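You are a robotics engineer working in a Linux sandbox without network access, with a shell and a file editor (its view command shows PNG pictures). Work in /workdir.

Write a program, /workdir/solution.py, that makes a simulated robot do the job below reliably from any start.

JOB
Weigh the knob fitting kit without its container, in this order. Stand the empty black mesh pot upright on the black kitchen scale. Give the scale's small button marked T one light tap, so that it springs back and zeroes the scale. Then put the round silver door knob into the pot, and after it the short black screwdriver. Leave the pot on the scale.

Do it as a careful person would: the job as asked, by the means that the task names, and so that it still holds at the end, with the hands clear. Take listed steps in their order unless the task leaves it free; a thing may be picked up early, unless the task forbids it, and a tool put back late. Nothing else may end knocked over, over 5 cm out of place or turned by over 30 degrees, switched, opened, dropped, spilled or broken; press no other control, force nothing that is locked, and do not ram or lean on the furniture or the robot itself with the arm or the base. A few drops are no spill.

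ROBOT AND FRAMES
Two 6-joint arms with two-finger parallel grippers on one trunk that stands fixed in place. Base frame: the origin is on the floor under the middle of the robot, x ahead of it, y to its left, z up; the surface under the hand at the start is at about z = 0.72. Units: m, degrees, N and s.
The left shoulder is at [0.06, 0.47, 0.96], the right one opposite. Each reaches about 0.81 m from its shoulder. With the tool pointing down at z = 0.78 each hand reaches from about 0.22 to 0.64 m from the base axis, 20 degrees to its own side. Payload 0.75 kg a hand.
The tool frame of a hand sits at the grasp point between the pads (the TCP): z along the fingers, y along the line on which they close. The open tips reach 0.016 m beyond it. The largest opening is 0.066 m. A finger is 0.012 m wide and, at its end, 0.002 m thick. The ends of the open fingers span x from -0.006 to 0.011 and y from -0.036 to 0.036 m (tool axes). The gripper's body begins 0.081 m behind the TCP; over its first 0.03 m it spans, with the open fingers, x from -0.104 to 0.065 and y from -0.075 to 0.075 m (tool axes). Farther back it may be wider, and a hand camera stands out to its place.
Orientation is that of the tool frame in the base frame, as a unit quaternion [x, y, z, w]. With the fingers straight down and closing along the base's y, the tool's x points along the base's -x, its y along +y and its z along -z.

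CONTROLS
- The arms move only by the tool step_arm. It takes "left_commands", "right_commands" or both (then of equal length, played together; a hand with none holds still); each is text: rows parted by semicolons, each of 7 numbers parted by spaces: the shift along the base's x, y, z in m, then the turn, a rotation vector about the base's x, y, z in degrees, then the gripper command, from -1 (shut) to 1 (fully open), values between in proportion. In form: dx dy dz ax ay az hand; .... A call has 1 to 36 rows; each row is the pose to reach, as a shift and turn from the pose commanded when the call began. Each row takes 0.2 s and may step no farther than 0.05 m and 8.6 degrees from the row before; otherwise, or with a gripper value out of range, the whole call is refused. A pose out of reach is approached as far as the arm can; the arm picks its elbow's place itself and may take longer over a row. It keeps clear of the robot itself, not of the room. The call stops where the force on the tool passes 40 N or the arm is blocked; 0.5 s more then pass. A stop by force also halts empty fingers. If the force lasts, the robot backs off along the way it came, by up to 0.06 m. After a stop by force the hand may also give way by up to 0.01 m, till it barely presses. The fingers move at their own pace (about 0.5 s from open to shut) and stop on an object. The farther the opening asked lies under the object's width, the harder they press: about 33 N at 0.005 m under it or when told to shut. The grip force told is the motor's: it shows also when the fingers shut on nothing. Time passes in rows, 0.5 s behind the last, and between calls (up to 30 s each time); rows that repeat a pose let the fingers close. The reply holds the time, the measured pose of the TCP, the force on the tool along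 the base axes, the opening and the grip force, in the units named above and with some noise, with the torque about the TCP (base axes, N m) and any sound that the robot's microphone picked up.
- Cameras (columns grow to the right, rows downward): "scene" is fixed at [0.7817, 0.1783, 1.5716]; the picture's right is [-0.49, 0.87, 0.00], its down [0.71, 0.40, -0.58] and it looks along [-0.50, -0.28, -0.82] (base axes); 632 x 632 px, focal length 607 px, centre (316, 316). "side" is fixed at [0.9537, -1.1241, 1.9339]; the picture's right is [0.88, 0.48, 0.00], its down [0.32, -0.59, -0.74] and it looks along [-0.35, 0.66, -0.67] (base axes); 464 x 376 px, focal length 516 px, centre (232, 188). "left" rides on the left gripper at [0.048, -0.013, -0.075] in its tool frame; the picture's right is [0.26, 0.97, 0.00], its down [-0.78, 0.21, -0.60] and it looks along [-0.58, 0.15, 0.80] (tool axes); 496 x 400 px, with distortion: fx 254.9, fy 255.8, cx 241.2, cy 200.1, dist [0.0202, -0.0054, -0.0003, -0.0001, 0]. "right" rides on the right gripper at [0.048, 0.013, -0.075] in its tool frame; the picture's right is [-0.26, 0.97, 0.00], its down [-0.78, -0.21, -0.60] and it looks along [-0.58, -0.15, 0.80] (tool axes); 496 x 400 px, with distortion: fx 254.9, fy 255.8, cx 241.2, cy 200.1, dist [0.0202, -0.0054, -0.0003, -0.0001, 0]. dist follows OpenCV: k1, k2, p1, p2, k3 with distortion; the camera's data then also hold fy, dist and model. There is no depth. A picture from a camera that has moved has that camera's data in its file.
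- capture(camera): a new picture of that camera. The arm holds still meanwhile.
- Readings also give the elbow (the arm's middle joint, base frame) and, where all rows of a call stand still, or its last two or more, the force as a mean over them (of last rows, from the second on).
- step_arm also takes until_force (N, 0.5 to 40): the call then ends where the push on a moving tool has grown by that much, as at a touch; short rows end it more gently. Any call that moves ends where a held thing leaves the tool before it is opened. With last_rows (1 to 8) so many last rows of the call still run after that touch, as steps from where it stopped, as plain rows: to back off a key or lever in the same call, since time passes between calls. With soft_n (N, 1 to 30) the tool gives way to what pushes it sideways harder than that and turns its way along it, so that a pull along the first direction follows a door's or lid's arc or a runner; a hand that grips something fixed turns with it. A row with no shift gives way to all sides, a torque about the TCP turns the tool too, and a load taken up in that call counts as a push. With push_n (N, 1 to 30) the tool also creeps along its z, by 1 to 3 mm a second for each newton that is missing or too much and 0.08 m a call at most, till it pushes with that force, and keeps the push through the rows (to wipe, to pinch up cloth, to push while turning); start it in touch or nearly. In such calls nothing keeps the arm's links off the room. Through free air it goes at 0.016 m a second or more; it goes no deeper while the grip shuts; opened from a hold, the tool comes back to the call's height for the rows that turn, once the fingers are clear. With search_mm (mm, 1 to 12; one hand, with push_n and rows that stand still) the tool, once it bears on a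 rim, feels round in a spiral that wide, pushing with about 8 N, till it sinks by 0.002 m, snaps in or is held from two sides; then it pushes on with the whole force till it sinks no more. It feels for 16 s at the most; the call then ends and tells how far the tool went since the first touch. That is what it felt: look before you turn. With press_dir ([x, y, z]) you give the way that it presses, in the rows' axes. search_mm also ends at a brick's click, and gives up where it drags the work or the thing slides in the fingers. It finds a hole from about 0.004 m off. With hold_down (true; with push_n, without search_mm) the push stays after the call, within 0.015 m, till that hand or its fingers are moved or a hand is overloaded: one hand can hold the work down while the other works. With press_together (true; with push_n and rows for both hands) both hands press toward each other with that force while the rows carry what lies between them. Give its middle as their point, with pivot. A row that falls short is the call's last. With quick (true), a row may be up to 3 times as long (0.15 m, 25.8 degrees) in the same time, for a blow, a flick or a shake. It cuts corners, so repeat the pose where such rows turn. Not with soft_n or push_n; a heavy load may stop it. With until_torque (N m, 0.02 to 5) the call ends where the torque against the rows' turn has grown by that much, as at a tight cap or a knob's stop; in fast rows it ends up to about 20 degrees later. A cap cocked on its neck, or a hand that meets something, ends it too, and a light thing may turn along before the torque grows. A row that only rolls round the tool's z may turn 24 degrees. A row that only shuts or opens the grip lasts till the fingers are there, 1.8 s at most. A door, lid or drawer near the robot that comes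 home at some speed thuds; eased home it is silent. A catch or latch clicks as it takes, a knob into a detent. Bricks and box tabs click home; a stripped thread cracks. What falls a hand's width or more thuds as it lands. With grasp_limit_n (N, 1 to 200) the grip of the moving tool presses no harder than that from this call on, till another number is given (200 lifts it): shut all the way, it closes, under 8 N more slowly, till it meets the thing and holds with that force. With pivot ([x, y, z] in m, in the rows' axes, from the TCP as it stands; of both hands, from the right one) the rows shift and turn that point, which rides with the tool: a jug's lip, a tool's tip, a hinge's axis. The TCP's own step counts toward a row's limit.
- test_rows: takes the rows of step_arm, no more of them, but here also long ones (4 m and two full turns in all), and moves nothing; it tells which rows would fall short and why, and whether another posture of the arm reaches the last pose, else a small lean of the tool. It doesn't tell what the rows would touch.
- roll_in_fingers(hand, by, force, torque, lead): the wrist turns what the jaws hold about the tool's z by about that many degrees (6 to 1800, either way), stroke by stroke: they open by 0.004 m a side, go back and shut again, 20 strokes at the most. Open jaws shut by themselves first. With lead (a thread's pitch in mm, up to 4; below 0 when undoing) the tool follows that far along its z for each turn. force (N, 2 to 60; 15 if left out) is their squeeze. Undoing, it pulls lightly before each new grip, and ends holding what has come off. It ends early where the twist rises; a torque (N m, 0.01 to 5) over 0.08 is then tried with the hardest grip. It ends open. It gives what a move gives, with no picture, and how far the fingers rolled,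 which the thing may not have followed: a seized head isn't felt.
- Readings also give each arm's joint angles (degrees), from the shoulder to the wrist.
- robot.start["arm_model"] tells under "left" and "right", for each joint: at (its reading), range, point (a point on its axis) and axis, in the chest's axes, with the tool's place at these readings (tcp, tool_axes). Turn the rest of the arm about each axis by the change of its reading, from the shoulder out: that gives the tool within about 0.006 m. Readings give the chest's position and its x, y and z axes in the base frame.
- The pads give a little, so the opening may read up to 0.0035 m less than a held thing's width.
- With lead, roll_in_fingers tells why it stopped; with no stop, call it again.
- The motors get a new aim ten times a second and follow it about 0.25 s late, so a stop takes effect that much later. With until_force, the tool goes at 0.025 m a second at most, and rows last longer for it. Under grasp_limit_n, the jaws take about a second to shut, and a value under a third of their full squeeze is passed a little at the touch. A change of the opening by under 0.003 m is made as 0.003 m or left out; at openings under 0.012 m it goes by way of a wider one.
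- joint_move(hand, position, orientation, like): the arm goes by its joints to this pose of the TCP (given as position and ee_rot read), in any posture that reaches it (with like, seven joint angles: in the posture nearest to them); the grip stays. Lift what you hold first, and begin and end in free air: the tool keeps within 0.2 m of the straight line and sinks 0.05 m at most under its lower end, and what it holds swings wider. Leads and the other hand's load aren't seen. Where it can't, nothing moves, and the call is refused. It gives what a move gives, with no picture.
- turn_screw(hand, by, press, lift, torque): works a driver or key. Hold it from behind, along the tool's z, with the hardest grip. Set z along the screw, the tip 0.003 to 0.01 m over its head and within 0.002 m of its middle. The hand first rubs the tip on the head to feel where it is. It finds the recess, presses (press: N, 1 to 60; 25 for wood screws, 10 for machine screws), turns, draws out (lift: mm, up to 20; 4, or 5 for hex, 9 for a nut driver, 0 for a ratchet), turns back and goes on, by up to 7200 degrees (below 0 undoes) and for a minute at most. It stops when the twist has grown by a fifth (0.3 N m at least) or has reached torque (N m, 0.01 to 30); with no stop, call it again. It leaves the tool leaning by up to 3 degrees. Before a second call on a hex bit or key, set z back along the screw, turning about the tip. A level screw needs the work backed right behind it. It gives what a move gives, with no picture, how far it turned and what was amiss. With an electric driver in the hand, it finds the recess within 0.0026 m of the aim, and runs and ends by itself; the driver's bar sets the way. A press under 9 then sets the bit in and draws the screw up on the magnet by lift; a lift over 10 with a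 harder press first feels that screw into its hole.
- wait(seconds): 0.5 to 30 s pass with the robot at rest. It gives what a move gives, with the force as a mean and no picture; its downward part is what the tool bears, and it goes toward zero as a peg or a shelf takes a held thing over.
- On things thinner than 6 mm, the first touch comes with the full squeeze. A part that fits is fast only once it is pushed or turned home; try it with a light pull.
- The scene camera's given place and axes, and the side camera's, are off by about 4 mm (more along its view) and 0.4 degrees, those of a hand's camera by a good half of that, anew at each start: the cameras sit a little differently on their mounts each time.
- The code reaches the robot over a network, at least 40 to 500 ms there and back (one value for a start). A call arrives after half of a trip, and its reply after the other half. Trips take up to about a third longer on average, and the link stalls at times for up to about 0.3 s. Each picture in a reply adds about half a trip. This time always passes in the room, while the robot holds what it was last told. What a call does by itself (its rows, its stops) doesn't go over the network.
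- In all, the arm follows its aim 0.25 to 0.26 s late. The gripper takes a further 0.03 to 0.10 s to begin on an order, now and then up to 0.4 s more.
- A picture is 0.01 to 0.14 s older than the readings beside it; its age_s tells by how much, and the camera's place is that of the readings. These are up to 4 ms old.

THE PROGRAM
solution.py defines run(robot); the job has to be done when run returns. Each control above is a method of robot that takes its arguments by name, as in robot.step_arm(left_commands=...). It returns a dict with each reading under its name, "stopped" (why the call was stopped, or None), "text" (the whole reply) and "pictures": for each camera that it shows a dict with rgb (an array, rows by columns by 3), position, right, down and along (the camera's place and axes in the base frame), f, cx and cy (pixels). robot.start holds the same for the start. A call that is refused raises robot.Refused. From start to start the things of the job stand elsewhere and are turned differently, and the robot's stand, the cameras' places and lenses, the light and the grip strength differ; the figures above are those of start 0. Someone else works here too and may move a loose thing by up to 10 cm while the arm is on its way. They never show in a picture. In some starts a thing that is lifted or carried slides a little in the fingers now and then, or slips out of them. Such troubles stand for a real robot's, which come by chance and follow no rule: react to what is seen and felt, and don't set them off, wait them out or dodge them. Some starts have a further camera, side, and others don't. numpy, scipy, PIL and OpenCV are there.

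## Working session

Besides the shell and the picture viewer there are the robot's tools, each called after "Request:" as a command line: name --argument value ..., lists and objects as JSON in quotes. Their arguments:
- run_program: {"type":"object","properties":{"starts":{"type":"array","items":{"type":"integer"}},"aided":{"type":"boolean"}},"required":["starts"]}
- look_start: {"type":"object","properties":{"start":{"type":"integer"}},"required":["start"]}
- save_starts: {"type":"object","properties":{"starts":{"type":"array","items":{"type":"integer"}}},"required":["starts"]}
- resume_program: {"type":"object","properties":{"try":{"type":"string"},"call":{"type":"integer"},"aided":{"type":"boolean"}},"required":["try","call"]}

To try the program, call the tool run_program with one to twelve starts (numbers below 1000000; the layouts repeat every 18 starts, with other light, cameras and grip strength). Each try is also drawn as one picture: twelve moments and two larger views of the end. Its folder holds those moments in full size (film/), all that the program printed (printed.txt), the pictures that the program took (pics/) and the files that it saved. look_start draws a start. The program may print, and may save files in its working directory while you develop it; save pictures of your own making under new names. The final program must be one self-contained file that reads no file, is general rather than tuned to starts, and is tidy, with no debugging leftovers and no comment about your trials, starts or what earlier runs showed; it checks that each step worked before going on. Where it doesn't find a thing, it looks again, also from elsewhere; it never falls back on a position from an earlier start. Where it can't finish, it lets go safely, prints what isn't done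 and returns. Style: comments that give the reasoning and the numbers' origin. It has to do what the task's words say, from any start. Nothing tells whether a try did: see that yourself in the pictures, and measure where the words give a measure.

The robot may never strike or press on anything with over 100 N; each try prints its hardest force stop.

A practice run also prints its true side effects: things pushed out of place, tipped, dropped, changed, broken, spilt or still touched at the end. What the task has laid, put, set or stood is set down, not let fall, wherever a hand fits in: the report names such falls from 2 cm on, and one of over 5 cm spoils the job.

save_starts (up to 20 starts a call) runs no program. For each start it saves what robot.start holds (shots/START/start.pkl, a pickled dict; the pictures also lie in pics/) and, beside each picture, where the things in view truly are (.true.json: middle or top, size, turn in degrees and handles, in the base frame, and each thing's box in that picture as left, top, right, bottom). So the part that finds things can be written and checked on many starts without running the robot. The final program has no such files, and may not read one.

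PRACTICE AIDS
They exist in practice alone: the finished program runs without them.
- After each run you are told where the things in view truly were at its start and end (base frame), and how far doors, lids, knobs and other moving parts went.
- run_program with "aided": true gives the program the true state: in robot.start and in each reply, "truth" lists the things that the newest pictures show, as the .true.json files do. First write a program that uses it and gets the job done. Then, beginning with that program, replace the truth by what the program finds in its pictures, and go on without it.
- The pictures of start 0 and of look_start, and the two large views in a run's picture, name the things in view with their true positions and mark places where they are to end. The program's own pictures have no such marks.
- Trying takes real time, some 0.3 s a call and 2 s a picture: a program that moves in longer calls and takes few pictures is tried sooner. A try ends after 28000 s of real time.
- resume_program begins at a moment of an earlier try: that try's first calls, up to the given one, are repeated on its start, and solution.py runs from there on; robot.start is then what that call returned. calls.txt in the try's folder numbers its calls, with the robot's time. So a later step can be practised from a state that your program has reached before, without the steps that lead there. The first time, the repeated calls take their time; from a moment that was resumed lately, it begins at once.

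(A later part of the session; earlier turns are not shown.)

```bash
cd /workdir; cat src/a_geometry.py src/b_views.py
```

```text
"""Weigh a door knob and a screwdriver in a mesh pot on a kitchen scale."""
import copy
import functools
from collections import namedtuple

import cv2
import numpy as np
from scipy.ndimage import map_coordinates, maximum_filter
from scipy.optimize import least_squares
from scipy.spatial.transform import Rotation

# ---------------------------------------------------------------- kinematics

UP = np.array([0.0, 0.0, 1.0])
SHOULDER = {"left": np.array([0.06, 0.47, 0.96]), "right": np.array([0.06, -0.47, 0.96])}
# Link lengths from the robot's arm model; the upper arm is cranked by 11.3 degrees.
UPPER_ARM, FOREARM, WRIST_TO_TCP, CRANK = 0.3059, 0.3, 0.1998, np.radians(11.31)
# The wrist reaches 0.606 m; the rest is kept for what friction and calibration add.
REACH = 0.592
# The middle of the fingertips' end edge in the tool frame, measured in the hand cameras.
FINGERTIPS = np.array([0.0037, 0.0, 0.016])


def unit(vectors):
    return vectors / np.linalg.norm(vectors, axis=-1, keepdims=True)


def dot(first, second):
    return (first * second).sum(axis=-1)


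def turn_y(angle):
    c, s = np.cos(angle), np.sin(angle)
    return np.array([[c, 0, s], [0, 1, 0], [-s, 0, c]])


def turn_z(angle):
    c, s = np.cos(angle), np.sin(angle)
    return np.array([[c, -s, 0], [s, c, 0], [0, 0, 1]])


def level(angle):
    """The horizontal unit vector with this heading."""
    return np.array([np.cos(angle), np.sin(angle), 0.0])


def bearing(side, point):
    """The heading from an arm's shoulder to a point."""
    away = point - SHOULDER[side]
    return np.arctan2(away[1], away[0])


def hand_axes(heading, lean=0.0):
    """Tool axes with the jaws closing across the heading and the camera looking along it.

    The fingers point down, and forward along the heading by the lean.
    """
    return turn_z(heading) @ turn_y(np.pi - lean)


def forward(side, joints):
    """The TCP and the tool's axes at six joint angles."""
    waist = turn_z(joints[0])
    forearm = waist @ turn_y(joints[1] + joints[2])
    axes = forearm @ turn_z(joints[3]) @ turn_y(joints[4]) @ turn_z(joints[5])
    elbow = SHOULDER[side] + UPPER_ARM * (waist @ turn_y(joints[1] + CRANK))[:, 2]
    return elbow + FOREARM * forearm[:, 2] + WRIST_TO_TCP * axes[:, 2], axes


def wrist_from_shoulder(side, tcp, axes):
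    return tcp - WRIST_TO_TCP * axes[:, 2] - SHOULDER[side]


def inverse(side, tcp, axes):
    """The joint angles for a tool pose, with the elbow up and the wrist bent down."""
    wrist = wrist_from_shoulder(side, tcp, axes)
    cosine = (wrist @ wrist - UPPER_ARM**2 - FOREARM**2) / (2 * UPPER_ARM * FOREARM)
    bend = np.arccos(np.clip(cosine, -1, 1))
    waist = np.arctan2(wrist[1], wrist[0])
    upper = (np.arctan2(np.hypot(wrist[0], wrist[1]), wrist[2])
             - np.arctan2(FOREARM * np.sin(bend), UPPER_ARM + FOREARM * np.cos(bend)))
    hand = (turn_z(waist) @ turn_y(upper + bend)).T @ axes
    return np.array([waist, upper - CRANK, bend + CRANK, np.arctan2(hand[1, 2], hand[0, 2]),
                     np.arccos(np.clip(hand[2, 2], -1, 1)), np.arctan2(hand[2, 1], -hand[2, 0])])


def tcp_for(tips, axes):
    return tips - axes @ FINGERTIPS


def ease(side, tips, axes):
    """How well a pose keeps off full stretch, the joints' stops and a straight wrist.

    1 is ample, and under 0 is too near. The stops are in the robot's arm model.
    """
    tcp = tcp_for(tips, axes)
    _, shoulder, elbow, forearm, wrist, roll = np.degrees(inverse(side, tcp, axes))
    return min((REACH - np.linalg.norm(wrist_from_shoulder(side, tcp, axes))) / 0.02,
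               (65 - shoulder) / 5, (160 - elbow) / 10, (140 - abs(forearm)) / 90,
               (wrist - 18) / 15, (120 - wrist) / 10, (165 - abs(roll)) / 90, 1.0)


def pulled_in(side, tips, axes):
    """The fingertips' place, drawn level toward the shoulder as far as the reach needs."""
    wrist = wrist_from_shoulder(side, tcp_for(tips, axes), axes)
    excess = np.hypot(wrist[0], wrist[1]) - np.sqrt(REACH**2 - wrist[2]**2)
    return tips - max(excess, 0.0) * unit(wrist * [1, 1, 0])


def turn_between(first, second):
    """The rotation vector, in base axes, that takes the first axes to the second."""
    return Rotation.from_matrix(second @ first.T).as_rotvec()



# ---------------------------------------------------------------- cameras

# The hand cameras' nominal place and rotation vector (degrees) in the tool frame,
# from the cameras' data and the tool readings beside them.
MOUNTS = {"left": ([0.04776, -0.01253, -0.07477], [-31.144, -23.955, 72.452]),
          "right": ([0.04780, 0.01258, -0.07529], [-25.667, -33.379, 100.805])}
# Sections of the wedge-shaped fingers, measured in the pictures: tool z, lowest x, highest x
# on the inner and on the outer face, and how far the outer face lies outside the opening.
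FINGER_SECTIONS = [(0.016, -0.0015, 0.0087, 0.0087, 0.002), (-0.029, -0.018, 0.0197, 0.0172, 0.024),
                   (-0.043, -0.023, 0.023, 0.019, 0.026), (-0.052, -0.027, 0.032, 0.031, 0.027),
                   (-0.072, -0.034, 0.034, 0.034, 0.050)]


def finger_corners(opening, side):
    """The four corners of each section of one finger (side -1 or 1), in the tool frame."""
    return np.array([[[x, side * (opening / 2 + y), z] for x, y in ((low, 0), (inner, 0), (outer, thick), (low, thick))]
                     for z, low, inner, outer, thick in FINGER_SECTIONS])


def sample(image, pixels, outside=0.0):
    return map_coordinates(image, [pixels[..., 1], pixels[..., 0]], order=1, cval=outside)


class View:
    """A picture with its camera's geometry and the images that the searches work on."""

    def __init__(self, picture):
        self.eye = np.array(picture["position"], float)
        axes = np.array([picture["right"], picture["down"], picture["along"]], float).T
        self.axes = Rotation.from_matrix(axes).as_matrix()
        self.focal = np.array([picture["f"], picture.get("fy", picture["f"])])
        self.centre = np.array([picture["cx"], picture["cy"]])
        self.radial = np.array(picture.get("dist", [0.0, 0.0]), float)[:2]
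        self.rgb = picture["rgb"]
        colour = cv2.GaussianBlur(self.rgb.astype(np.float32), (0, 0), 0.8)
        self.images = {
            # The root evens out the contrast of edges in light and in shade.
            "light": np.sqrt(colour.mean(axis=2)),
            # Red over blue sets the wood off from grey, black and silver things in any light.
            # The added 25 keeps the grain of black pixels from counting as colour, and the
            # factor makes a clear edge as high a step as in the other image.
            "warmth": 16 * np.log((colour[..., 0] + 25) / (colour[..., 2] + 25))}
        self.slopes = {}
        self.hidden = np.ones(colour.shape[:2], np.float32)
        self.hidden[2:-2, 2:-2] = 0

    def project(self, points):
        local = (points - self.eye) @ self.axes
        flat = local[..., :2] / np.maximum(local[..., 2:], 1e-3)
        radius2 = np.minimum((flat**2).sum(axis=-1, keepdims=True), 2.0)   # beyond the corners
        return flat * (1 + self.radial[0] * radius2 + self.radial[1] * radius2**2) * self.focal + self.centre

    def sees(self, points):
        return sample(self.hidden, self.project(points), 1.0) == 0

    def pixels_per_metre(self, point):
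        return self.focal[0] / np.linalg.norm(point - self.eye)

    def trace(self, outline):
        """An outline's pixels and its unit normals in the picture, toward the rising side."""
        pixels = self.project(outline.points)
        normals = unit((self.project(outline.points + 1e-4 * outline.tangents) - pixels)[:, ::-1] * [1, -1])
        toward = self.project(outline.points + 1e-4 * outline.rising) - pixels
        return pixels, normals * np.where(dot(normals, toward) < 0, -1, 1)[:, None]

    def hide(self, points):
        """Mask the convex body with these corners, and 4 pixels round it."""
        hull = cv2.convexHull(np.clip(self.project(points), -4000, 4000).astype(np.int32))
        cv2.fillConvexPoly(self.hidden, hull, 1.0)
        cv2.polylines(self.hidden, [hull], True, 1.0, 8)


class HandView(View):
    """A hand camera's picture, placed by the arm's calibration, with the fingers masked."""

    def __init__(self, picture, side, opening, offsets, mount):
        super().__init__(picture)
        self.side = side
        self.nominal = np.array(MOUNTS[side][0])
        self.turn = Rotation.from_rotvec(MOUNTS[side][1], degrees=True).as_matrix()
        tool = self.axes @ self.turn.T
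        self.joints = inverse(side, self.eye - tool @ self.nominal, tool)
        self.place(offsets, mount)
        self.border = self.hidden.copy()
        for finger in (-1, 1):
            corners = self.from_tool(finger_corners(opening, finger))
            for pair in zip(corners, corners[1:]):
                self.hide(np.concatenate(pair))

    def place(self, offsets, mount):
        self.tcp, self.tool = forward(self.side, self.joints + offsets)
        self.eye = self.from_tool(self.nominal + mount)
        self.axes = self.tool @ self.turn
        return self

    def from_tool(self, points):
        return self.tcp + points @ self.tool.T


# ---------------------------------------------------------------- fitting outlines to edges

# Points on a thing's edges, the edges' directions, the side on which the image rises,
# and whether the point shows from where the camera is.
Outline = namedtuple("Outline", "points tangents rising shown")
# The step in an image that counts as a full edge, and the least that counts at all:
# black on wood is a step of 5 to 8, the cameras' grain makes steps of up to 0.4.
FULL_EDGE, LEAST_EDGE = 3.0, 0.7


def join(*outlines):
    return Outline(*(np.concatenate(parts) for parts in zip(*outlines)))


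def edge_shifts(view, channel, pixels, normals, reach):
    """How far along each normal the steepest rise lies, and where a clear one was found."""
    image = view.images[channel]
    steps = np.arange(-reach, reach + 0.01, 0.25)
    line = pixels[:, None] + steps[:, None] * normals[:, None]
    rise = sample(image, line + 0.75 * normals[:, None]) - sample(image, line - 0.75 * normals[:, None])
    rise[sample(view.hidden, line, 1.0) > 0] = 0
    best = rise.argmax(axis=1)
    peak = np.take_along_axis(rise, np.clip(best[:, None] + [-1, 0, 1], 0, len(steps) - 1), axis=1)
    return steps[best], (peak[:, 1] > LEAST_EDGE) & (best > 0) & (best < len(steps) - 1) & (peak.min(axis=1) > 0)


def edge_scores(view, channel, pixels, normals, blur):
    """How well outlines (any leading axes) lie on rising edges, from 0 to 1 for each."""
    blur = round(2 * blur) / 2
    if (channel, blur) not in view.slopes:
        # A step of height h has a slope of 0.4 h / blur once blurred.
        smooth = cv2.GaussianBlur(view.images[channel], (0, 0), blur)
        view.slopes[channel, blur] = np.gradient(smooth * np.hypot(blur, 1.0) / 0.4)
    rows, columns = view.slopes[channel, blur]
    index = np.rint(pixels).astype(int)
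    u = np.clip(index[..., 0], 0, rows.shape[1] - 1)
    v = np.clip(index[..., 1], 0, rows.shape[0] - 1)
    seen = view.hidden[v, u] == 0
    # What slopes along the outline, not across it, is another thing's edge.
    across = columns[v, u] * normals[..., 0] + rows[v, u] * normals[..., 1]
    along = columns[v, u] * normals[..., 1] - rows[v, u] * normals[..., 0]
    total = (np.clip((across - 0.5 * np.abs(along)) / FULL_EDGE, -0.3, 1) * seen).sum(axis=-1)
    return total / np.maximum(seen.sum(axis=-1), 0.6 * seen.shape[-1])


def robust(errors, scale):
    """Residuals for Cauchy's loss, which shrugs off wrong edges."""
    return np.sign(errors) * scale * np.sqrt(np.log1p((errors / scale)**2))


def fit_edges(model, channel, start, expected, spread, reaches):
    """Fit parameters so that outlines lie on the edges near them.

    model(values) gives a list of (view, outline); expected and spread are what is known
    beforehand. Returns the values, the share of the points in view that lie within
    1.5 pixels of an edge, and the share of all points that are in view.
    """
    values = np.array(start, float)
    for reach in reaches:
        targets = []
        for view, outline in model(values):
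            pixels, normals = view.trace(outline)
            shifts, found = edge_shifts(view, channel, pixels, normals, reach)
            targets.append((pixels + shifts[:, None] * normals, normals, found & outline.shown))

        def misfit(trial):
            errors = np.concatenate([dot(view.project(outline.points) - edge, normals)[found]
                                     for (view, outline), (edge, normals, found) in zip(model(trial), targets)])
            # Neighbouring points err alike, so each counts as if it were good to only 1.5 pixels.
            return np.concatenate([robust(errors, reach / 4) / 1.5, (trial - expected) / spread])

        values = least_squares(misfit, values, x_scale=spread, max_nfev=10).x
    hits, seen = [], []
    for view, outline in model(values):
        shifts, found = edge_shifts(view, channel, *view.trace(outline), 3)
        hits.append((found & (np.abs(shifts) <= 1.5))[outline.shown])
        seen.append(view.sees(outline.points)[outline.shown])
    hits, seen = np.concatenate(hits), np.concatenate(seen)
    return values, (hits & seen).sum() / max(seen.sum(), 1), seen.mean()
```

```bash
cd /workdir; cat src/c_things.py src/d_find.py
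```

```text
# ---------------------------------------------------------------- the things

# A place is six numbers: a thing's origin and the direction of its axis. All sizes were
# measured in the hand cameras' pictures.
BENCH = 0.72
# The scale's origin is the middle of its top; its axis runs from the display to the pan.
SCALE_HALF, SCALE_CORNER, SCALE_HEIGHT = (0.1093, 0.0843), 0.020, 0.018
DISPLAY, DISPLAY_HALF = np.array([-0.0859, 0.0, 0.0004]), (0.0123, 0.0303)
BUTTON, BUTTON_TRAVEL = np.array([-0.086, -0.055, 0.003]), 0.002
PAN, PAN_HALF = np.array([0.018, 0.0, 0.0]), 0.070
# The pot's and the knob's origins are the middles of their feet. The knob stands on its head.
POT_RADIUS, POT_HEIGHT, POT_WALL, POT_FLOOR = 0.039, 0.098, 0.003, 0.003
KNOB_RADIUS, KNOB_HEIGHT, KNOB_BRIM, STEM_RADIUS = 0.016, 0.028, 0.0055, 0.0079
KNOB_PROFILE = np.array([(0.0, 0.013), (0.002, KNOB_RADIUS), (0.005, KNOB_RADIUS), (0.012, 0.006),
                         (KNOB_HEIGHT, STEM_RADIUS)])
# The screwdriver's origin is the middle of its handle; its axis runs to the tip.
# The profile lists radii by their distance along that axis.
DRIVER_PROFILE = np.array([(-0.026, 0.004), (-0.0215, 0.0145), (-0.018, 0.017), (-0.014, 0.0173),
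                           (-0.001, 0.0168), (0.006, 0.0155), (0.016, 0.0123), (0.023, 0.0133),
                           (0.026, 0.0105), (0.0274, 0.0028), (0.064, 0.0028), (0.0676, 0.0005)])
DRIVER_HEIGHT = 0.016


def upright(point):
    return np.concatenate([point, UP])


def scale_frame(place):
    return turn_z(np.arctan2(place[4], place[3]))


def on_scale(place, points):
    """Points given in the scale's own frame, in the base frame."""
    return place[:3] + points @ scale_frame(place).T


def spokes(axis, count):
    """Unit vectors all round an axis."""
    first = unit(np.cross(axis, [0.6, 0.48, 0.64]))   # any direction that no axis here takes
    angles = np.arange(count)[:, None] * 2 * np.pi / count
    return np.cos(angles) * first + np.sin(angles) * np.cross(axis, first)


def hoop(place, eye, along, radius, count, section=(1e-5, 1e-5), inner=False):
    """The outer or inner edge of a ring round a thing's axis, as it shows from the eye.

    The section holds the half width and half height of the ring's oval cross-section.
    """
    axis = unit(place[3:])
    outward = spokes(axis, count)
    middle = place[:3] + along * axis + radius * outward
    tangents = np.cross(axis, outward)
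    rising = unit(np.cross(tangents, middle - eye))
    rising *= np.where((dot(rising, outward) < 0) != inner, -1, 1)[:, None]
    wide, high = section[0] * dot(rising, outward), section[1] * (rising @ axis)
    bulge = (section[0] * wide[:, None] * outward + section[1] * high[:, None] * axis) / np.hypot(wide, high)[:, None]
    return Outline(middle + bulge, tangents, rising, np.ones(count, bool))


def flanks(place, eye, profile, stations):
    """The two side edges of a turned shape at these distances along its axis."""
    axis = unit(place[3:])
    radius = np.interp(stations, *profile.T)
    slope = (np.interp(stations + 0.001, *profile.T) - np.interp(stations - 0.001, *profile.T)) / 0.002
    middle = place[:3] + stations[:, None] * axis
    rays = unit(middle - eye)
    sideways = np.cross(axis, rays)
    # The edge lies where the surface's normal is square to the ray.
    cosine = slope * (rays @ axis) / np.linalg.norm(sideways, axis=1)
    shown, cosine = np.abs(cosine) < 0.8, np.clip(cosine, -0.8, 0.8)[:, None]
    edges = []
    for side in (-1, 1):
        outward = cosine * np.cross(unit(sideways), axis) + side * np.sqrt(1 - cosine**2) * unit(sideways)
        edges.append(Outline(middle + radius[:, None] * outward, axis + slope[:, None] * outward,
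                             outward - slope[:, None] * axis, shown))
    return join(*edges)


@functools.cache
def rounded_box(half, corner, spacing):
    """Points round a rectangle with rounded corners, and their outward directions."""
    points, outward = [], []
    for quarter in range(4):
        out, along = level(quarter * np.pi / 2), level((quarter + 1) * np.pi / 2)
        depth, length = half[quarter % 2], half[1 - quarter % 2] - max(corner, 0.002)
        for shift in np.linspace(-length, length, int(2 * length / spacing) + 1):
            points.append(depth * out + shift * along)
            outward.append(out)
        for angle in np.radians([15, 35, 55, 75]) if corner else []:
            outward.append(level(quarter * np.pi / 2 + angle))
            points.append((depth - corner) * out + length * along + corner * outward[-1])
    return np.array(points), np.array(outward)


def scale_outline(place, eye, rough=False):
    """The top's rounded edge, which shows 1.9 mm below the top, and the pale display.

    On the near side the scale's flank and shadow blur the edge, so that is for rough searches.
    """
    rim, outward = rounded_box(SCALE_HALF, SCALE_CORNER, 0.008)
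    window, out_of_window = rounded_box(DISPLAY_HALF, 0, 0.003)
    points = on_scale(place, np.concatenate([rim - 0.0019 * UP, window + DISPLAY]))
    rising = np.concatenate([outward, -out_of_window]) @ scale_frame(place).T
    shown = (dot(eye - points, rising) < 0.01) | (np.arange(len(points)) >= len(rim)) | rough
    return Outline(points, np.cross(UP, rising), rising, shown)


def off_axis(place, eye, points, along):
    """How far from a thing's axis the rays through the points pass that height on it."""
    axis, rays = unit(place[3:]), points - eye
    centre = place[:3] + along * axis
    return np.linalg.norm(eye + rays * ((centre - eye) @ axis / (rays @ axis))[:, None] - centre, axis=1)


def pot_outline(place, eye, rough=False):
    """Both edges of the rim and the outer edge of the foot; the mesh between has no clear edge."""
    rim = (place, eye, POT_HEIGHT - 0.004, POT_RADIUS + 0.0002, 48, (0.0016, 0.004))
    outer, inner = hoop(*rim), hoop(*rim, inner=True)
    foot = hoop(place, eye, 0.0035, POT_RADIUS, 40, (0.0015, 0.005))
    # Where the black floor lies behind the rim, the rim's edges don't show.
    return join(*(edge._replace(shown=off_axis(place, eye, edge.points, 0.005) > POT_RADIUS + 0.004)
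                  for edge in (outer, inner)), foot)


def knob_outline(place, eye, rough=False):
    """The brim and the stem's end: these faces show grey, the others mirror the wood."""
    brim = hoop(place, eye, KNOB_BRIM, KNOB_RADIUS - 0.001, 40)
    end = hoop(place, eye, KNOB_HEIGHT, STEM_RADIUS, 20)
    clear = np.min([off_axis(place, eye, brim.points, along) for along in np.linspace(0.012, KNOB_HEIGHT, 5)], axis=0)
    # The end shows against the wood, and against the stem's own side, but not against the brim.
    return join(brim._replace(shown=clear > STEM_RADIUS + 0.001),
                end._replace(shown=off_axis(place, eye, end.points, KNOB_BRIM) > KNOB_RADIUS))


def driver_outline(place, eye, rough=False):
    """The black handle and the black end of the shaft.

    The end gets as many points as the handle: it tells the way round, and other dark things lack it.
    """
    axis = unit(place[3:])
    aslant = np.linalg.norm(np.cross(axis, unit(place[:3] - eye)))
    neck = flanks(place, eye, DRIVER_PROFILE, np.r_[0.010:0.020:0.003])
    parts = [flanks(place, eye, DRIVER_PROFILE, np.r_[-0.016:0.009:0.003, 0.0545:0.0655:0.0005]),
             neck._replace(shown=neck.shown & (aslant > 0.9))]
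    for along, radius, rounding, way in ((-0.0178, 0.0095, 0.0078, -1), (0.023, 0.0092, 0.004, 1)):
        end = hoop(place, eye, along, radius, 24, (rounding, rounding))
        # Only the arc that bounds the handle's end shows.
        parts.append(end._replace(shown=way * (end.rising @ axis) > 0.1 * aslant))
    return join(*parts)


# For each thing: its outline and the image in which that shows, the radius and height of
# the blob it makes on the bench, its origin's height over the bench, whether it lies (so
# that its heading counts), and the range of its brightness over that of the wood around it.
Thing = namedtuple("Thing", "name outline channel blob_radius blob_height height lies shade")
SCALE = Thing("scale", scale_outline, "light", 0.09, SCALE_HEIGHT, SCALE_HEIGHT, True, (0.0, 0.85))
POT = Thing("pot", pot_outline, "light", POT_RADIUS, 0.003, 0.0, False, (0.0, 0.85))
KNOB = Thing("knob", knob_outline, "warmth", KNOB_RADIUS, 0.012, 0.0, False, (0.7, 1.5))
DRIVER = Thing("screwdriver", driver_outline, "light", 0.02, DRIVER_HEIGHT, DRIVER_HEIGHT, True, (0.0, 0.8))


# ---------------------------------------------------------------- finding things

# A thing's place, how well its outline lies on edges there (0 to 1), and the share of it in view.
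Sighting = namedtuple("Sighting", "place score in_view")


def blobs(view, thing, low, high, count):
    """The points of the bench between two corners where a blob of the thing's size stands out."""
    cell = thing.blob_radius / 6
    x, y = np.meshgrid(*(np.arange(a - 12 * cell, b + 12 * cell, cell) for a, b in zip(low, high)), indexing="ij")
    points = np.dstack([x, y, np.full(x.shape, BENCH + thing.blob_height)])
    seen = view.sees(points).astype(np.float32)
    flat = sample(view.images[thing.channel], view.project(points)) * seen

    def mean(cells):
        return cv2.GaussianBlur(flat, (0, 0), cells) / (cv2.GaussianBlur(seen, (0, 0), cells) + 1e-6)

    # Broad edges and corners stand out less than a blob that differs from all its sides.
    middle, around = mean(3), mean(2)
    sides = [np.roll(np.where(seen > 0, around, np.nan), (round(12 * way[0]), round(12 * way[1])), (0, 1))
             for way in map(level, np.arange(8) * np.pi / 4)]
    contrast = np.nan_to_num(np.sort(sides, axis=0)[2] - middle) * seen
    contrast[:12], contrast[-12:], contrast[:, :12], contrast[:, -12:] = 0, 0, 0, 0
    peaks = (contrast == maximum_filter(contrast, 9)) & (contrast > LEAST_EDGE)
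    return points[peaks][np.argsort(-contrast[peaks])[:count]]


def best_shift(view, thing, place, reach, step):
    """The score and place where the outline lies best on edges, shifted sideways within the reach."""
    span = np.arange(-reach, reach + step / 2, step)
    shifts = np.stack(np.meshgrid(span, span, [0.0]), axis=-1).reshape(-1, 3)
    outline = thing.outline(place, view.eye, rough=True)
    pixels = view.project(outline.points[outline.shown] + shifts[:, None])
    scores = edge_scores(view, thing.channel, pixels, view.trace(outline)[1][outline.shown],
                         max(1.0, 0.6 * step * view.pixels_per_metre(place[:3])))
    return scores.max(), place + [*shifts[scores.argmax()], 0, 0, 0]


def refine(view, thing, place, reach, height=0.003, tilt=0.002):
    """Fit a thing that is known to within the reach; its height and tilt may give as told."""
    turn = max(tilt, 0.2) if thing.lies else tilt
    spread = np.array([0.02, 0.02, height, turn, turn, tilt])
    pixels = max(reach * view.pixels_per_metre(place[:3]), 3)
    values, _, in_view = fit_edges(lambda trial: [(view, thing.outline(trial, view.eye))],
                                   thing.channel, place, place, spread, np.geomspace(pixels, 2.5, 4))
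    place = np.concatenate([values[:3], unit(values[3:])])
    outline = thing.outline(place, view.eye)
    pixels, normals = view.trace(outline)
    # The shapes are known to about half a millimetre.
    blur = max(1.0, 0.0006 * view.pixels_per_metre(place[:3]))
    return Sighting(place, edge_scores(view, thing.channel, pixels[outline.shown], normals[outline.shown], blur), in_view)


def shade(view, thing, place):
    """The brightness of a thing's blob over that of the wood around it."""
    middle = np.array([*place[:2], BENCH + thing.blob_height])
    ring = thing.blob_radius * spokes(UP, 24)
    inside, outside = (sample(view.images["light"], view.project(points[view.sees(points)]))
                       for points in (middle + 0.55 * ring, middle + 1.8 * ring))
    return np.median(inside) / np.percentile(outside, 70) if len(inside) and len(outside) else np.nan


def search(view, thing, low, high):
    """Sightings of a thing on the bench between two corners, the best first."""
    step = min(thing.blob_radius / 6, 0.008)
    axes = map(level, np.radians(np.arange(0, 360, 10))) if thing.lies else [UP]
    seeds = blobs(view, thing, low, high, 8 if thing.lies else 30)
    guesses = [best_shift(view, thing, np.array([*seed[:2], BENCH + thing.height, *axis]), 7 * step, step)
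               for axis in axes for seed in seeds]
    tried, sightings = [], []
    for score, place in sorted(guesses, key=lambda guess: -guess[0]):
        if len(tried) == 5 or score < 0.15:
            break
        if (all(np.linalg.norm(place[:3] - other[:3]) > 4 * step or place[3:] @ other[3:] < 0.9 for other in tried)
                and thing.shade[0] < shade(view, thing, place) < thing.shade[1]):
            tried.append(place)
            sightings.append(refine(view, thing, place, 1.5 * step))
    return sorted(sightings, key=lambda sighting: -sighting.score)
```

```bash
cd /workdir; cat src/e_arm.py src/f_calib.py src/g_plan.py
```

```text
# ---------------------------------------------------------------- arms

MAX_OPENING = 0.066
# What the joints rest short of their aim (reading less command, degrees) after moving
# in the negative (first row) and positive direction: friction over stiffness, measured
# from the readings. The arm goes on refining these values as it works.
FRICTION_LAG = np.radians([[0.15, 2.3, 0.7, 0.15, 0.25, 0.15], [-0.15, 0.0, 0.0, -0.15, -0.25, -0.15]])
# Joint errors under this are left alone: the motors wobble by about as much.
JOINT_SLACK = np.radians([0.05, 0.15, 0.15, 0.2, 0.15, 0.3])


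class Setback(Exception):
    """A step went wrong in a way that another try may mend."""


class Arm:
    """One arm, steered by its fingertips' true place, with its joints' friction fed forward."""

    def __init__(self, robot, side):
        self.robot, self.side = robot, side
        self.offsets = np.zeros(6)   # true joint angles less their readings
        self.mount = np.zeros(3)     # true camera place less the given one, in tool axes
        self.lag = FRICTION_LAG.copy()
        self.opening = MAX_OPENING
        self.note(robot.start)
        # Rows count from the pose last commanded, which no reply tells: None while it isn't known.
        self.command = None
        self.goal = self.pose()

    def note(self, reply):
        axes = Rotation.from_quat(reply[self.side + "_ee_rot"]).as_matrix()
        self.joints = inverse(self.side, np.array(reply[self.side + "_position"]), axes)
        self.width = reply[self.side + "_grip_width"]

    def pose(self):
        """Where the fingertips and the tool's axes truly are."""
        tcp, axes = forward(self.side, self.joints + self.offsets)
        return tcp + axes @ FINGERTIPS, axes

    def joints_for(self, tips, axes):
        return inverse(self.side, tcp_for(tips, axes), axes)

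    def look(self):
        picture = self.robot.capture(camera=self.side)["pictures"][self.side]
        return HandView(picture, self.side, self.width, self.offsets, self.mount)

    def route(self, tips, axes, step):
        """Poses along a straight line to the given one, a row apart.

        The hand turns as it would if the joints went evenly: so the wrist never
        straightens on the way, and its last joint keeps off its stops.
        """
        first, last = self.joints_for(*self.goal), self.joints_for(tips, axes)
        count = int(max(np.linalg.norm(tips - self.goal[0]) / step, np.abs(last - first)[3:].max() / np.radians(7))) + 1
        return [(self.goal[0] + part * (tips - self.goal[0]), forward(self.side, first + part * (last - first))[1])
                for part in np.arange(1, count) / count] + [(tips, axes)]

    def commands_for(self, poses):
        """The commands that bring the fingertips to these poses, and each joint's last direction."""
        wanted = self.joints.copy()
        lag = self.joints - inverse(self.side, *self.command)
        way = np.zeros(6, int)
        commands = []
        for pose in poses:
            change = self.joints_for(*pose) - self.offsets - wanted
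            moves = np.abs(change) > JOINT_SLACK
            way[moves] = np.sign(change[moves])
            wanted[moves] += change[moves]
            lag = np.where(moves, np.where(way > 0, self.lag[1], self.lag[0]), lag)
            joints = wanted - lag
            joints[2] = max(joints[2], CRANK + np.radians(12))   # never quite stretched
            commands.append(forward(self.side, joints))
        return commands, way

    def play(self, rows, **options):
        """Send rows of shifts and turns; tells why the call ended early, or None."""
        grip = 2 * self.opening / MAX_OPENING - 1
        text = ";".join(" ".join(f"{value:.5f}" for value in (*row, grip)) for row in rows)
        reply = self.robot.step_arm(**{self.side + "_commands": text}, **options)
        self.note(reply)
        return reply["stopped"] or ("a pose was out of reach" if "out of reach" in reply["text"] else None)

    def send(self, commands, **options):
        """Play the commands, in as many rows and calls as they need."""
        path, last = [], self.command
        for tcp, axes in commands:
            # A row may step 0.05 m and 8.6 degrees, so longer steps are split.
            turn = turn_between(last[1], axes)
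            count = int(max(np.linalg.norm(tcp - last[0]) / 0.049, np.linalg.norm(turn) / 0.148)) + 1
            path += [(last[0] + part * (tcp - last[0]), Rotation.from_rotvec(part * turn).as_matrix() @ last[1])
                     for part in np.arange(1, count + 1) / count]
            last = (tcp, axes)
        for first in range(0, len(path), 36):
            batch, start, self.command = path[first:first + 36], self.command, None
            stopped = self.play([[*(tcp - start[0]), *np.degrees(turn_between(start[1], axes))]
                                 for tcp, axes in batch], **options)
            if stopped:
                raise Setback(f"the {self.side} arm was stopped: {stopped}")
            self.command = batch[-1]

    def follow(self, poses, learn=True):
        """Go through these poses in one sweep."""
        commands, way = self.commands_for(poses)
        self.send(commands)
        self.goal = poses[-1]
        if learn:
            # Sag shifts both directions' lag alike; only part is taken up, because of the wobble.
            lag = self.joints - inverse(self.side, *self.command)
            surprise = np.clip(lag - np.where(way > 0, self.lag[1], self.lag[0]), -0.02, 0.02) * (way != 0)
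            self.lag += surprise * (0.3 + 0.3 * np.array([way < 0, way > 0]))

    def move(self, tips, axes=None, within=0.01, step=0.03):
        """Move in a straight line, and correct until the fingertips are within this distance."""
        axes = self.goal[1] if axes is None else axes
        self.follow(self.route(tips, axes, step))
        for _ in range(8):
            if np.linalg.norm(self.pose()[0] - tips) < within:
                break
            self.follow([(tips, axes)])

    def rise(self, height, step=0.02):
        """Go straight up until the fingertips are at least this high."""
        tips, axes = self.goal
        if tips[2] < height:
            self.move(pulled_in(self.side, np.array([*tips[:2], height]), axes), step=step)

    def transfer(self, tips, axes):
        """Swing through free air by the joints; after that the command is known exactly."""
        joints = self.joints_for(tips, axes) - self.offsets
        command = forward(self.side, joints - self.lag.mean(axis=0))
        # The left arm's joints count mirrored, and the readings hold a third joint that is fixed.
        mirror = [-1, 1, 1, -1, 1, -1] if self.side == "left" else 1
        self.note(self.robot.joint_move(
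            hand=self.side, position=command[0].tolist(),
            orientation=Rotation.from_matrix(command[1]).as_quat().tolist(),
            like=np.insert(np.degrees(joints * mirror), 2, 0.0).tolist()))
        self.command, self.goal = command, (tips, axes)

    def regain(self, height):
        """After a stop: go straight up into free air by plain shifts, and take a known command."""
        tips, axes = self.pose()
        target = pulled_in(self.side, np.array([*tips[:2], max(height, tips[2])]), axes)
        count = int(np.linalg.norm(target - tips) / 0.02) + 1
        self.play([[*(part * (target - tips)), 0, 0, 0] for part in np.arange(1, count + 1) / count])
        self.transfer(target, axes)

    def grip(self, opening, **options):
        """Set the jaws and wait for them; a row that only moves them lasts till they are there."""
        self.opening = opening
        self.send([self.command] * 2, **options)


# ---------------------------------------------------------------- calibration

def finger_outline(shift):
    """The open fingers' edges that stand against the background, in the tool frame."""
    points, tangents, rising = [], [], []
    for side in (-1, 1):
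        low = FINGERTIPS + [-0.0049, side * MAX_OPENING / 2, 0]
        high = FINGERTIPS + [0.0049, side * MAX_OPENING / 2, 0]
        # Where each edge starts, how it runs and which side of it is open: fitted to pictures.
        for start, run, open_side in (
                (low, 0.04 * np.array([-0.37, 0.11 * side, -1]), [-1, -side, 0]),
                (high + [0, 0.002 * side, 0], 0.03 * np.array([0.19, 0.49 * side, -1]), [1, 0.2 * side, 0.5]),
                (low, high - low, [0, -side, 0])):
            for part in np.linspace(0.1, 0.9, 12):
                points.append(start + part * run)
                tangents.append(unit(run))
                rising.append(open_side)
    return Outline(np.array(points) + shift, np.array(tangents), np.array(rising, float), np.ones(len(points), bool))


def fit_mount(views):
    """The camera's shift on its mount, from where the open fingers show, and the fit's support."""
    bare = [copy.copy(view) for view in views]
    for view in bare:
        view.hidden, view.eye, view.axes = view.border, view.nominal, view.turn
    return fit_edges(lambda shift: [(view, finger_outline(-shift)) for view in bare], "light",
                     np.zeros(3), np.zeros(3), np.full(3, 0.002), (14, 8, 4, 3))[:2]


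def match_scale(view, scale):
    """Points of the scale with their pixels and normals, found with the camera left free.

    None if the scale doesn't show well enough.
    """
    free = copy.copy(view)

    def model(values):
        free.axes = view.axes @ Rotation.from_rotvec(values[:3]).as_matrix()
        free.eye = view.eye + values[3:]
        return [(free, outline)]

    # The hand's angle errs by up to 6 degrees, and its place by as much as 4 more would make.
    outline = scale_outline(scale, view.eye, rough=True)
    steps = np.radians(np.arange(-10.5, 11, 1.5))
    turns = np.array([[a, b, c] for a in steps for b in steps for c in steps[2:-2]])
    rays = np.einsum("nj,tkj->tnk", (outline.points - view.eye) @ view.axes,
                     view.axes @ Rotation.from_rotvec(-turns).as_matrix())
    scores = edge_scores(view, "light", view.project(view.eye + rays), view.trace(outline)[1], 5.0)
    spread = np.array([0.06, 0.06, 0.06, 0.012, 0.012, 0.012])
    values = fit_edges(model, "light", [*turns[scores.argmax()], 0, 0, 0], np.zeros(6), spread, (16, 10))[0]
    outline = scale_outline(scale, view.eye)
    values, support, in_view = fit_edges(model, "light", values, np.zeros(6), spread, (8, 5, 3))
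    if support < 0.7 or in_view < 0.5:
        return None
    pixels, normals = model(values)[0][0].trace(outline)
    shifts, found = edge_shifts(free, "light", pixels, normals, 2.5)
    found &= outline.shown
    return view, ((outline.points - scale[:3]) @ scale_frame(scale))[found], (pixels + shifts[:, None] * normals)[found], normals[found]


def fit_offsets(matches, scale, mounts):
    """Both arms' joint offsets and the scale's place that explain all matches, and the misfit.

    The scale's place came from another camera, so it may give by that camera's error.
    """
    def unpack(values):
        return (dict(zip(SHOULDER, values[:12].reshape(2, 6))),
                np.concatenate([scale[:3] + [*values[12:14], 0], turn_z(values[14]) @ scale[3:]]))

    def errors(values):
        offsets, place = unpack(values)
        return np.concatenate([
            dot(view.place(offsets[view.side], mounts[view.side]).project(on_scale(place, points)) - pixels, normals)
            for view, points, pixels, normals in matches])

    # The wrist's joints make most of the hand's error in angle.
    spread = np.array([*np.radians([1.2, 0.6, 0.6, 2.5, 2.5, 2.5] * 2), 0.01, 0.01, np.radians(1.5)])
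    values = np.zeros(15)
    for tolerance in (20.0, 1.0):
        values = least_squares(lambda trial: np.concatenate([robust(errors(trial), tolerance) / 1.5, trial / spread]),
                               values, x_scale=spread).x
    return *unpack(values), np.percentile(np.abs(errors(values)), 80)


# ---------------------------------------------------------------- planning

# A way to take a thing: the fingertips' pose, the width it has there, and the opening to come with.
Grasp = namedtuple("Grasp", "tips axes width opening")
HEADINGS = np.radians(np.arange(-165, 166, 15))
# The gap kept to the pot's wall inside it: 1.5 mm for the cameras and as much for the wobble.
POT_GAP = 0.003


def hand_points(opening):
    """Points along the fingers' edges and over the gripper's underside, from the fingertips."""
    parts = np.linspace(0, 1, 16)[:, None, None, None, None]
    corners = np.array([finger_corners(opening, side) for side in (-1, 1)])
    edges = corners[:, :-1] + parts * np.diff(corners, axis=1)
    # The body's extent is given with the robot.
    body = np.stack(np.meshgrid(np.linspace(-0.104, 0.065, 12), np.linspace(-0.075, 0.075, 11), [-0.081]), axis=-1)
    return np.concatenate([edges.reshape(-1, 3), body.reshape(-1, 3)]) - FINGERTIPS


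def solid_points(thing, place):
    """Points all over the knob or the screwdriver."""
    profile = DRIVER_PROFILE if thing is DRIVER else KNOB_PROFILE
    stations = np.linspace(profile[0, 0], profile[-1, 0], 24)[:, None, None]
    return (place[:3] + stations * place[3:] + np.interp(stations, *profile.T) * spokes(place[3:], 12)).reshape(-1, 3)


def gap_to_pot(points, pot):
    """The least distance from the points to the pot, taken as a solid cylinder."""
    beside = np.linalg.norm(points[..., :2] - pot[:2], axis=-1) - POT_RADIUS
    return np.hypot(np.maximum(beside, 0), np.maximum(points[..., 2] - pot[2] - POT_HEIGHT, 0)).min()


def camera_pose(side, point, axes, distance):
    """The fingertips' place at which the point shows just above them, that far from the camera."""
    ahead = np.array(MOUNTS[side][0]) + distance * np.array([-np.sin(0.33), 0.0, np.cos(0.33)])
    return pulled_in(side, point - axes @ (ahead - FINGERTIPS), axes)


def best_heading(side, point, lean, tips_for, worth=lambda tips, axes: 1.0):
    """The easiest pose with this lean near a point, as (ease, tips, axes).

    tips_for(axes) places the fingertips; they must also reach 5 cm higher. worth(tips, axes)
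    caps the ease, for what else matters.
    """
    options = []
    for heading in bearing(side, point) + HEADINGS:
        axes = hand_axes(heading, lean)
        tips = tips_for(axes)
        value = min(ease(side, tips, axes), ease(side, tips + 0.05 * UP, axes))
        if value > 0:
            value = min(value, worth(tips, axes))
        # Other things being equal, the hand faces away from the shoulder.
        options.append((value + 0.05 * np.cos(heading - bearing(side, point)) - 0.05, tips, axes))
    return max(options, key=lambda option: option[0])


def plan_pot(side, pot, spot):
    """A pinch on the pot's wall, and the hand's pose with the pot at the spot; the lean stays."""
    options = []
    for lean in np.radians(np.arange(0, 31, 5)):
        for wall in (-1, 1):
            # 22 mm down, the tips bear on the mesh and the pads on the rim, so that the pot can't tip.
            ends = [best_heading(side, centre, lean, lambda axes: centre + wall * POT_RADIUS * axes[:, 1]
                                 + (POT_HEIGHT - 0.022) * UP + 0.011 * axes[:, 2] * [1, 1, 0])
                    for centre in (pot[:3], spot)]
            options.append((min(ends[0][0], ends[1][0], 0.7) - 0.5 * lean, min(ends[0][0], ends[1][0]), ends))
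    _, worst, (taking, setting) = max(options, key=lambda option: option[0] + (option[1] > 0))
    if worst < 0:
        raise Setback("the pot or the scale is out of reach")
    return Grasp(*taking[1:], POT_WALL, 0.032), setting[1:]


def room(opening, pot):
    """A worth for best_heading: the hand's gap to the pot, of which 1 cm is the least and 3 cm ample."""
    points = hand_points(opening)
    return lambda tips, axes: (gap_to_pot(tips + points @ axes.T, pot) - 0.01) / 0.02


def plan_tap(side, button, pot):
    """The pose at which the shut fingers' lowest edge touches the button's middle."""
    def tips_for(axes):
        corners = (finger_corners(0.0, 1)[0, :2] - FINGERTIPS) @ axes.T
        return button - corners[corners[:, 2].argmin()]

    options = [(*best_heading(side, button, lean, tips_for, room(0.0, pot)), lean)
               for lean in np.radians([10, 15, 20, 25, 30])]
    value, tips, axes, _ = max(options, key=lambda option: option[0] - 0.5 * option[3] + (option[0] > 0))
    if value < 0:
        raise Setback("the button is out of reach")
    return tips, axes


def deepest(load, hand, floor):
    """The fingertips' place from the pot's foot at which load and fingers reach deepest into it.

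    Both are points from the fingertips. The load stays above the floor given; None if it doesn't fit.
    """
    def fit(height):
        below = hand[hand[:, 2] + height < POT_HEIGHT + POT_GAP]
        return cv2.minEnclosingCircle(np.concatenate([load, below])[:, :2].astype(np.float32) * 1000)

    limit = 1000 * (POT_RADIUS - POT_WALL / 2 - POT_GAP)
    low, high = floor - load[:, 2].min(), 2 * POT_HEIGHT
    if fit(high)[1] > limit:
        return None
    while high - low > 0.0005:
        low, high = (low, (low + high) / 2) if fit((low + high) / 2)[1] <= limit else ((low + high) / 2, high)
    return np.array([*(-np.array(fit(high)[0]) / 1000), high])


def plan_drop(side, thing, held, width, pot):
    """The pose in the pot at which to let go of a thing, as (cost, tips, axes), or None.

    held is the thing's place in the tool's axes, from the fingertips. The cost is the
    thing's fall, with a little added for a slanting thing and a hard pose.
    """
    load, hand = solid_points(thing, held), hand_points(width + RELEASE)
    # The screwdriver may come down on the knob's brim.
    floor = POT_FLOOR + (0.012 if thing is DRIVER else 0.002)
    options = []
    for lean in np.radians(np.arange(-60, 61, 3)):
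        frame = hand_axes(0.0, lean)
        offset = deepest(load @ frame.T, hand @ frame.T, floor)
        if offset is not None:
            fall = offset[2] + (load @ frame[2]).min() - POT_FLOOR
            options.append((fall + 0.02 * np.arccos(abs(held[3:] @ frame[2])), lean, frame.T @ offset))
    best = None
    for cost, lean, offset in sorted(options):
        if best is not None and cost > best[0]:
            break
        value, tips, axes = best_heading(side, pot[:3], lean, lambda axes: pot[:3] + axes @ offset)
        cost += 0.004 * (1 - value)
        if value > 0 and (best is None or cost < best[0]):
            best = (cost, tips, axes)
    return best


def in_hand(place, tips, axes):
    return np.concatenate([(place[:3] - tips) @ axes, place[3:] @ axes])


def from_hand(held, tips, axes):
    return np.concatenate([tips + axes @ held[:3], axes @ held[3:]])


def knob_grasps(side, knob, pot):
    """Grasps by the stem's end, so that the knob hangs as far below the fingertips as it can."""
    for lean in np.radians(np.arange(0, 37, 6)):
        value, tips, axes = best_heading(
            side, knob[:3], lean, lambda axes: knob[:3] + (KNOB_HEIGHT - 0.003) * UP + 0.005 * axes[:, 2],
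            room(0.034, pot))
        yield value, Grasp(tips, axes, 2 * STEM_RADIUS, 0.034)


def driver_grasps(side, driver, pot):
    """Grasps by one end, with the other end to go into the pot first.

    The fingers slant toward the leading end, which then points down more steeply in the pot.
    The camera is on that end's side, to see it.
    """
    heading = np.arctan2(driver[4], driver[3])
    for station, width, way in DRIVER_HOLDS:
        for slant in np.radians([0, 10, 20]):
            options = []
            for roll in np.radians([0, -10, 10, -20, 20]):
                axes = Rotation.from_rotvec(roll * driver[3:]).as_matrix() @ hand_axes(heading + (way > 0) * np.pi, -slant)
                tips = driver[:3] + station * driver[3:] + 0.006 * axes[:, 2]
                value = min(ease(side, tips, axes), ease(side, tips + 0.05 * UP, axes), room(width + 0.02, pot)(tips, axes))
                options.append((value * (1 - abs(roll)), Grasp(tips, axes, width, width + 0.02)))
            yield max(options, key=lambda option: option[0])


# Where along its axis the screwdriver is held, its width there, and the way that then leads.
DRIVER_HOLDS = [(0.048, 0.0056, -1), (-0.012, 0.0345, 1)]
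# By how much the jaws open beyond a thing's width to let go of it.
RELEASE = 0.007


def plan_grasp(side, thing, place, pot):
    """The grasp from which the thing gets into the pot best."""
    options = []
    for value, grasp in (driver_grasps if thing is DRIVER else knob_grasps)(side, place, pot):
        drop = value > 0 and plan_drop(side, thing, in_hand(place, grasp.tips, grasp.axes), grasp.width, pot)
        if drop:
            options.append((drop[0] + 0.006 * (1 - value), grasp))
    if not options:
        raise Setback(f"the {thing.name} lies out of reach")
    return min(options, key=lambda option: option[0])[1]
```

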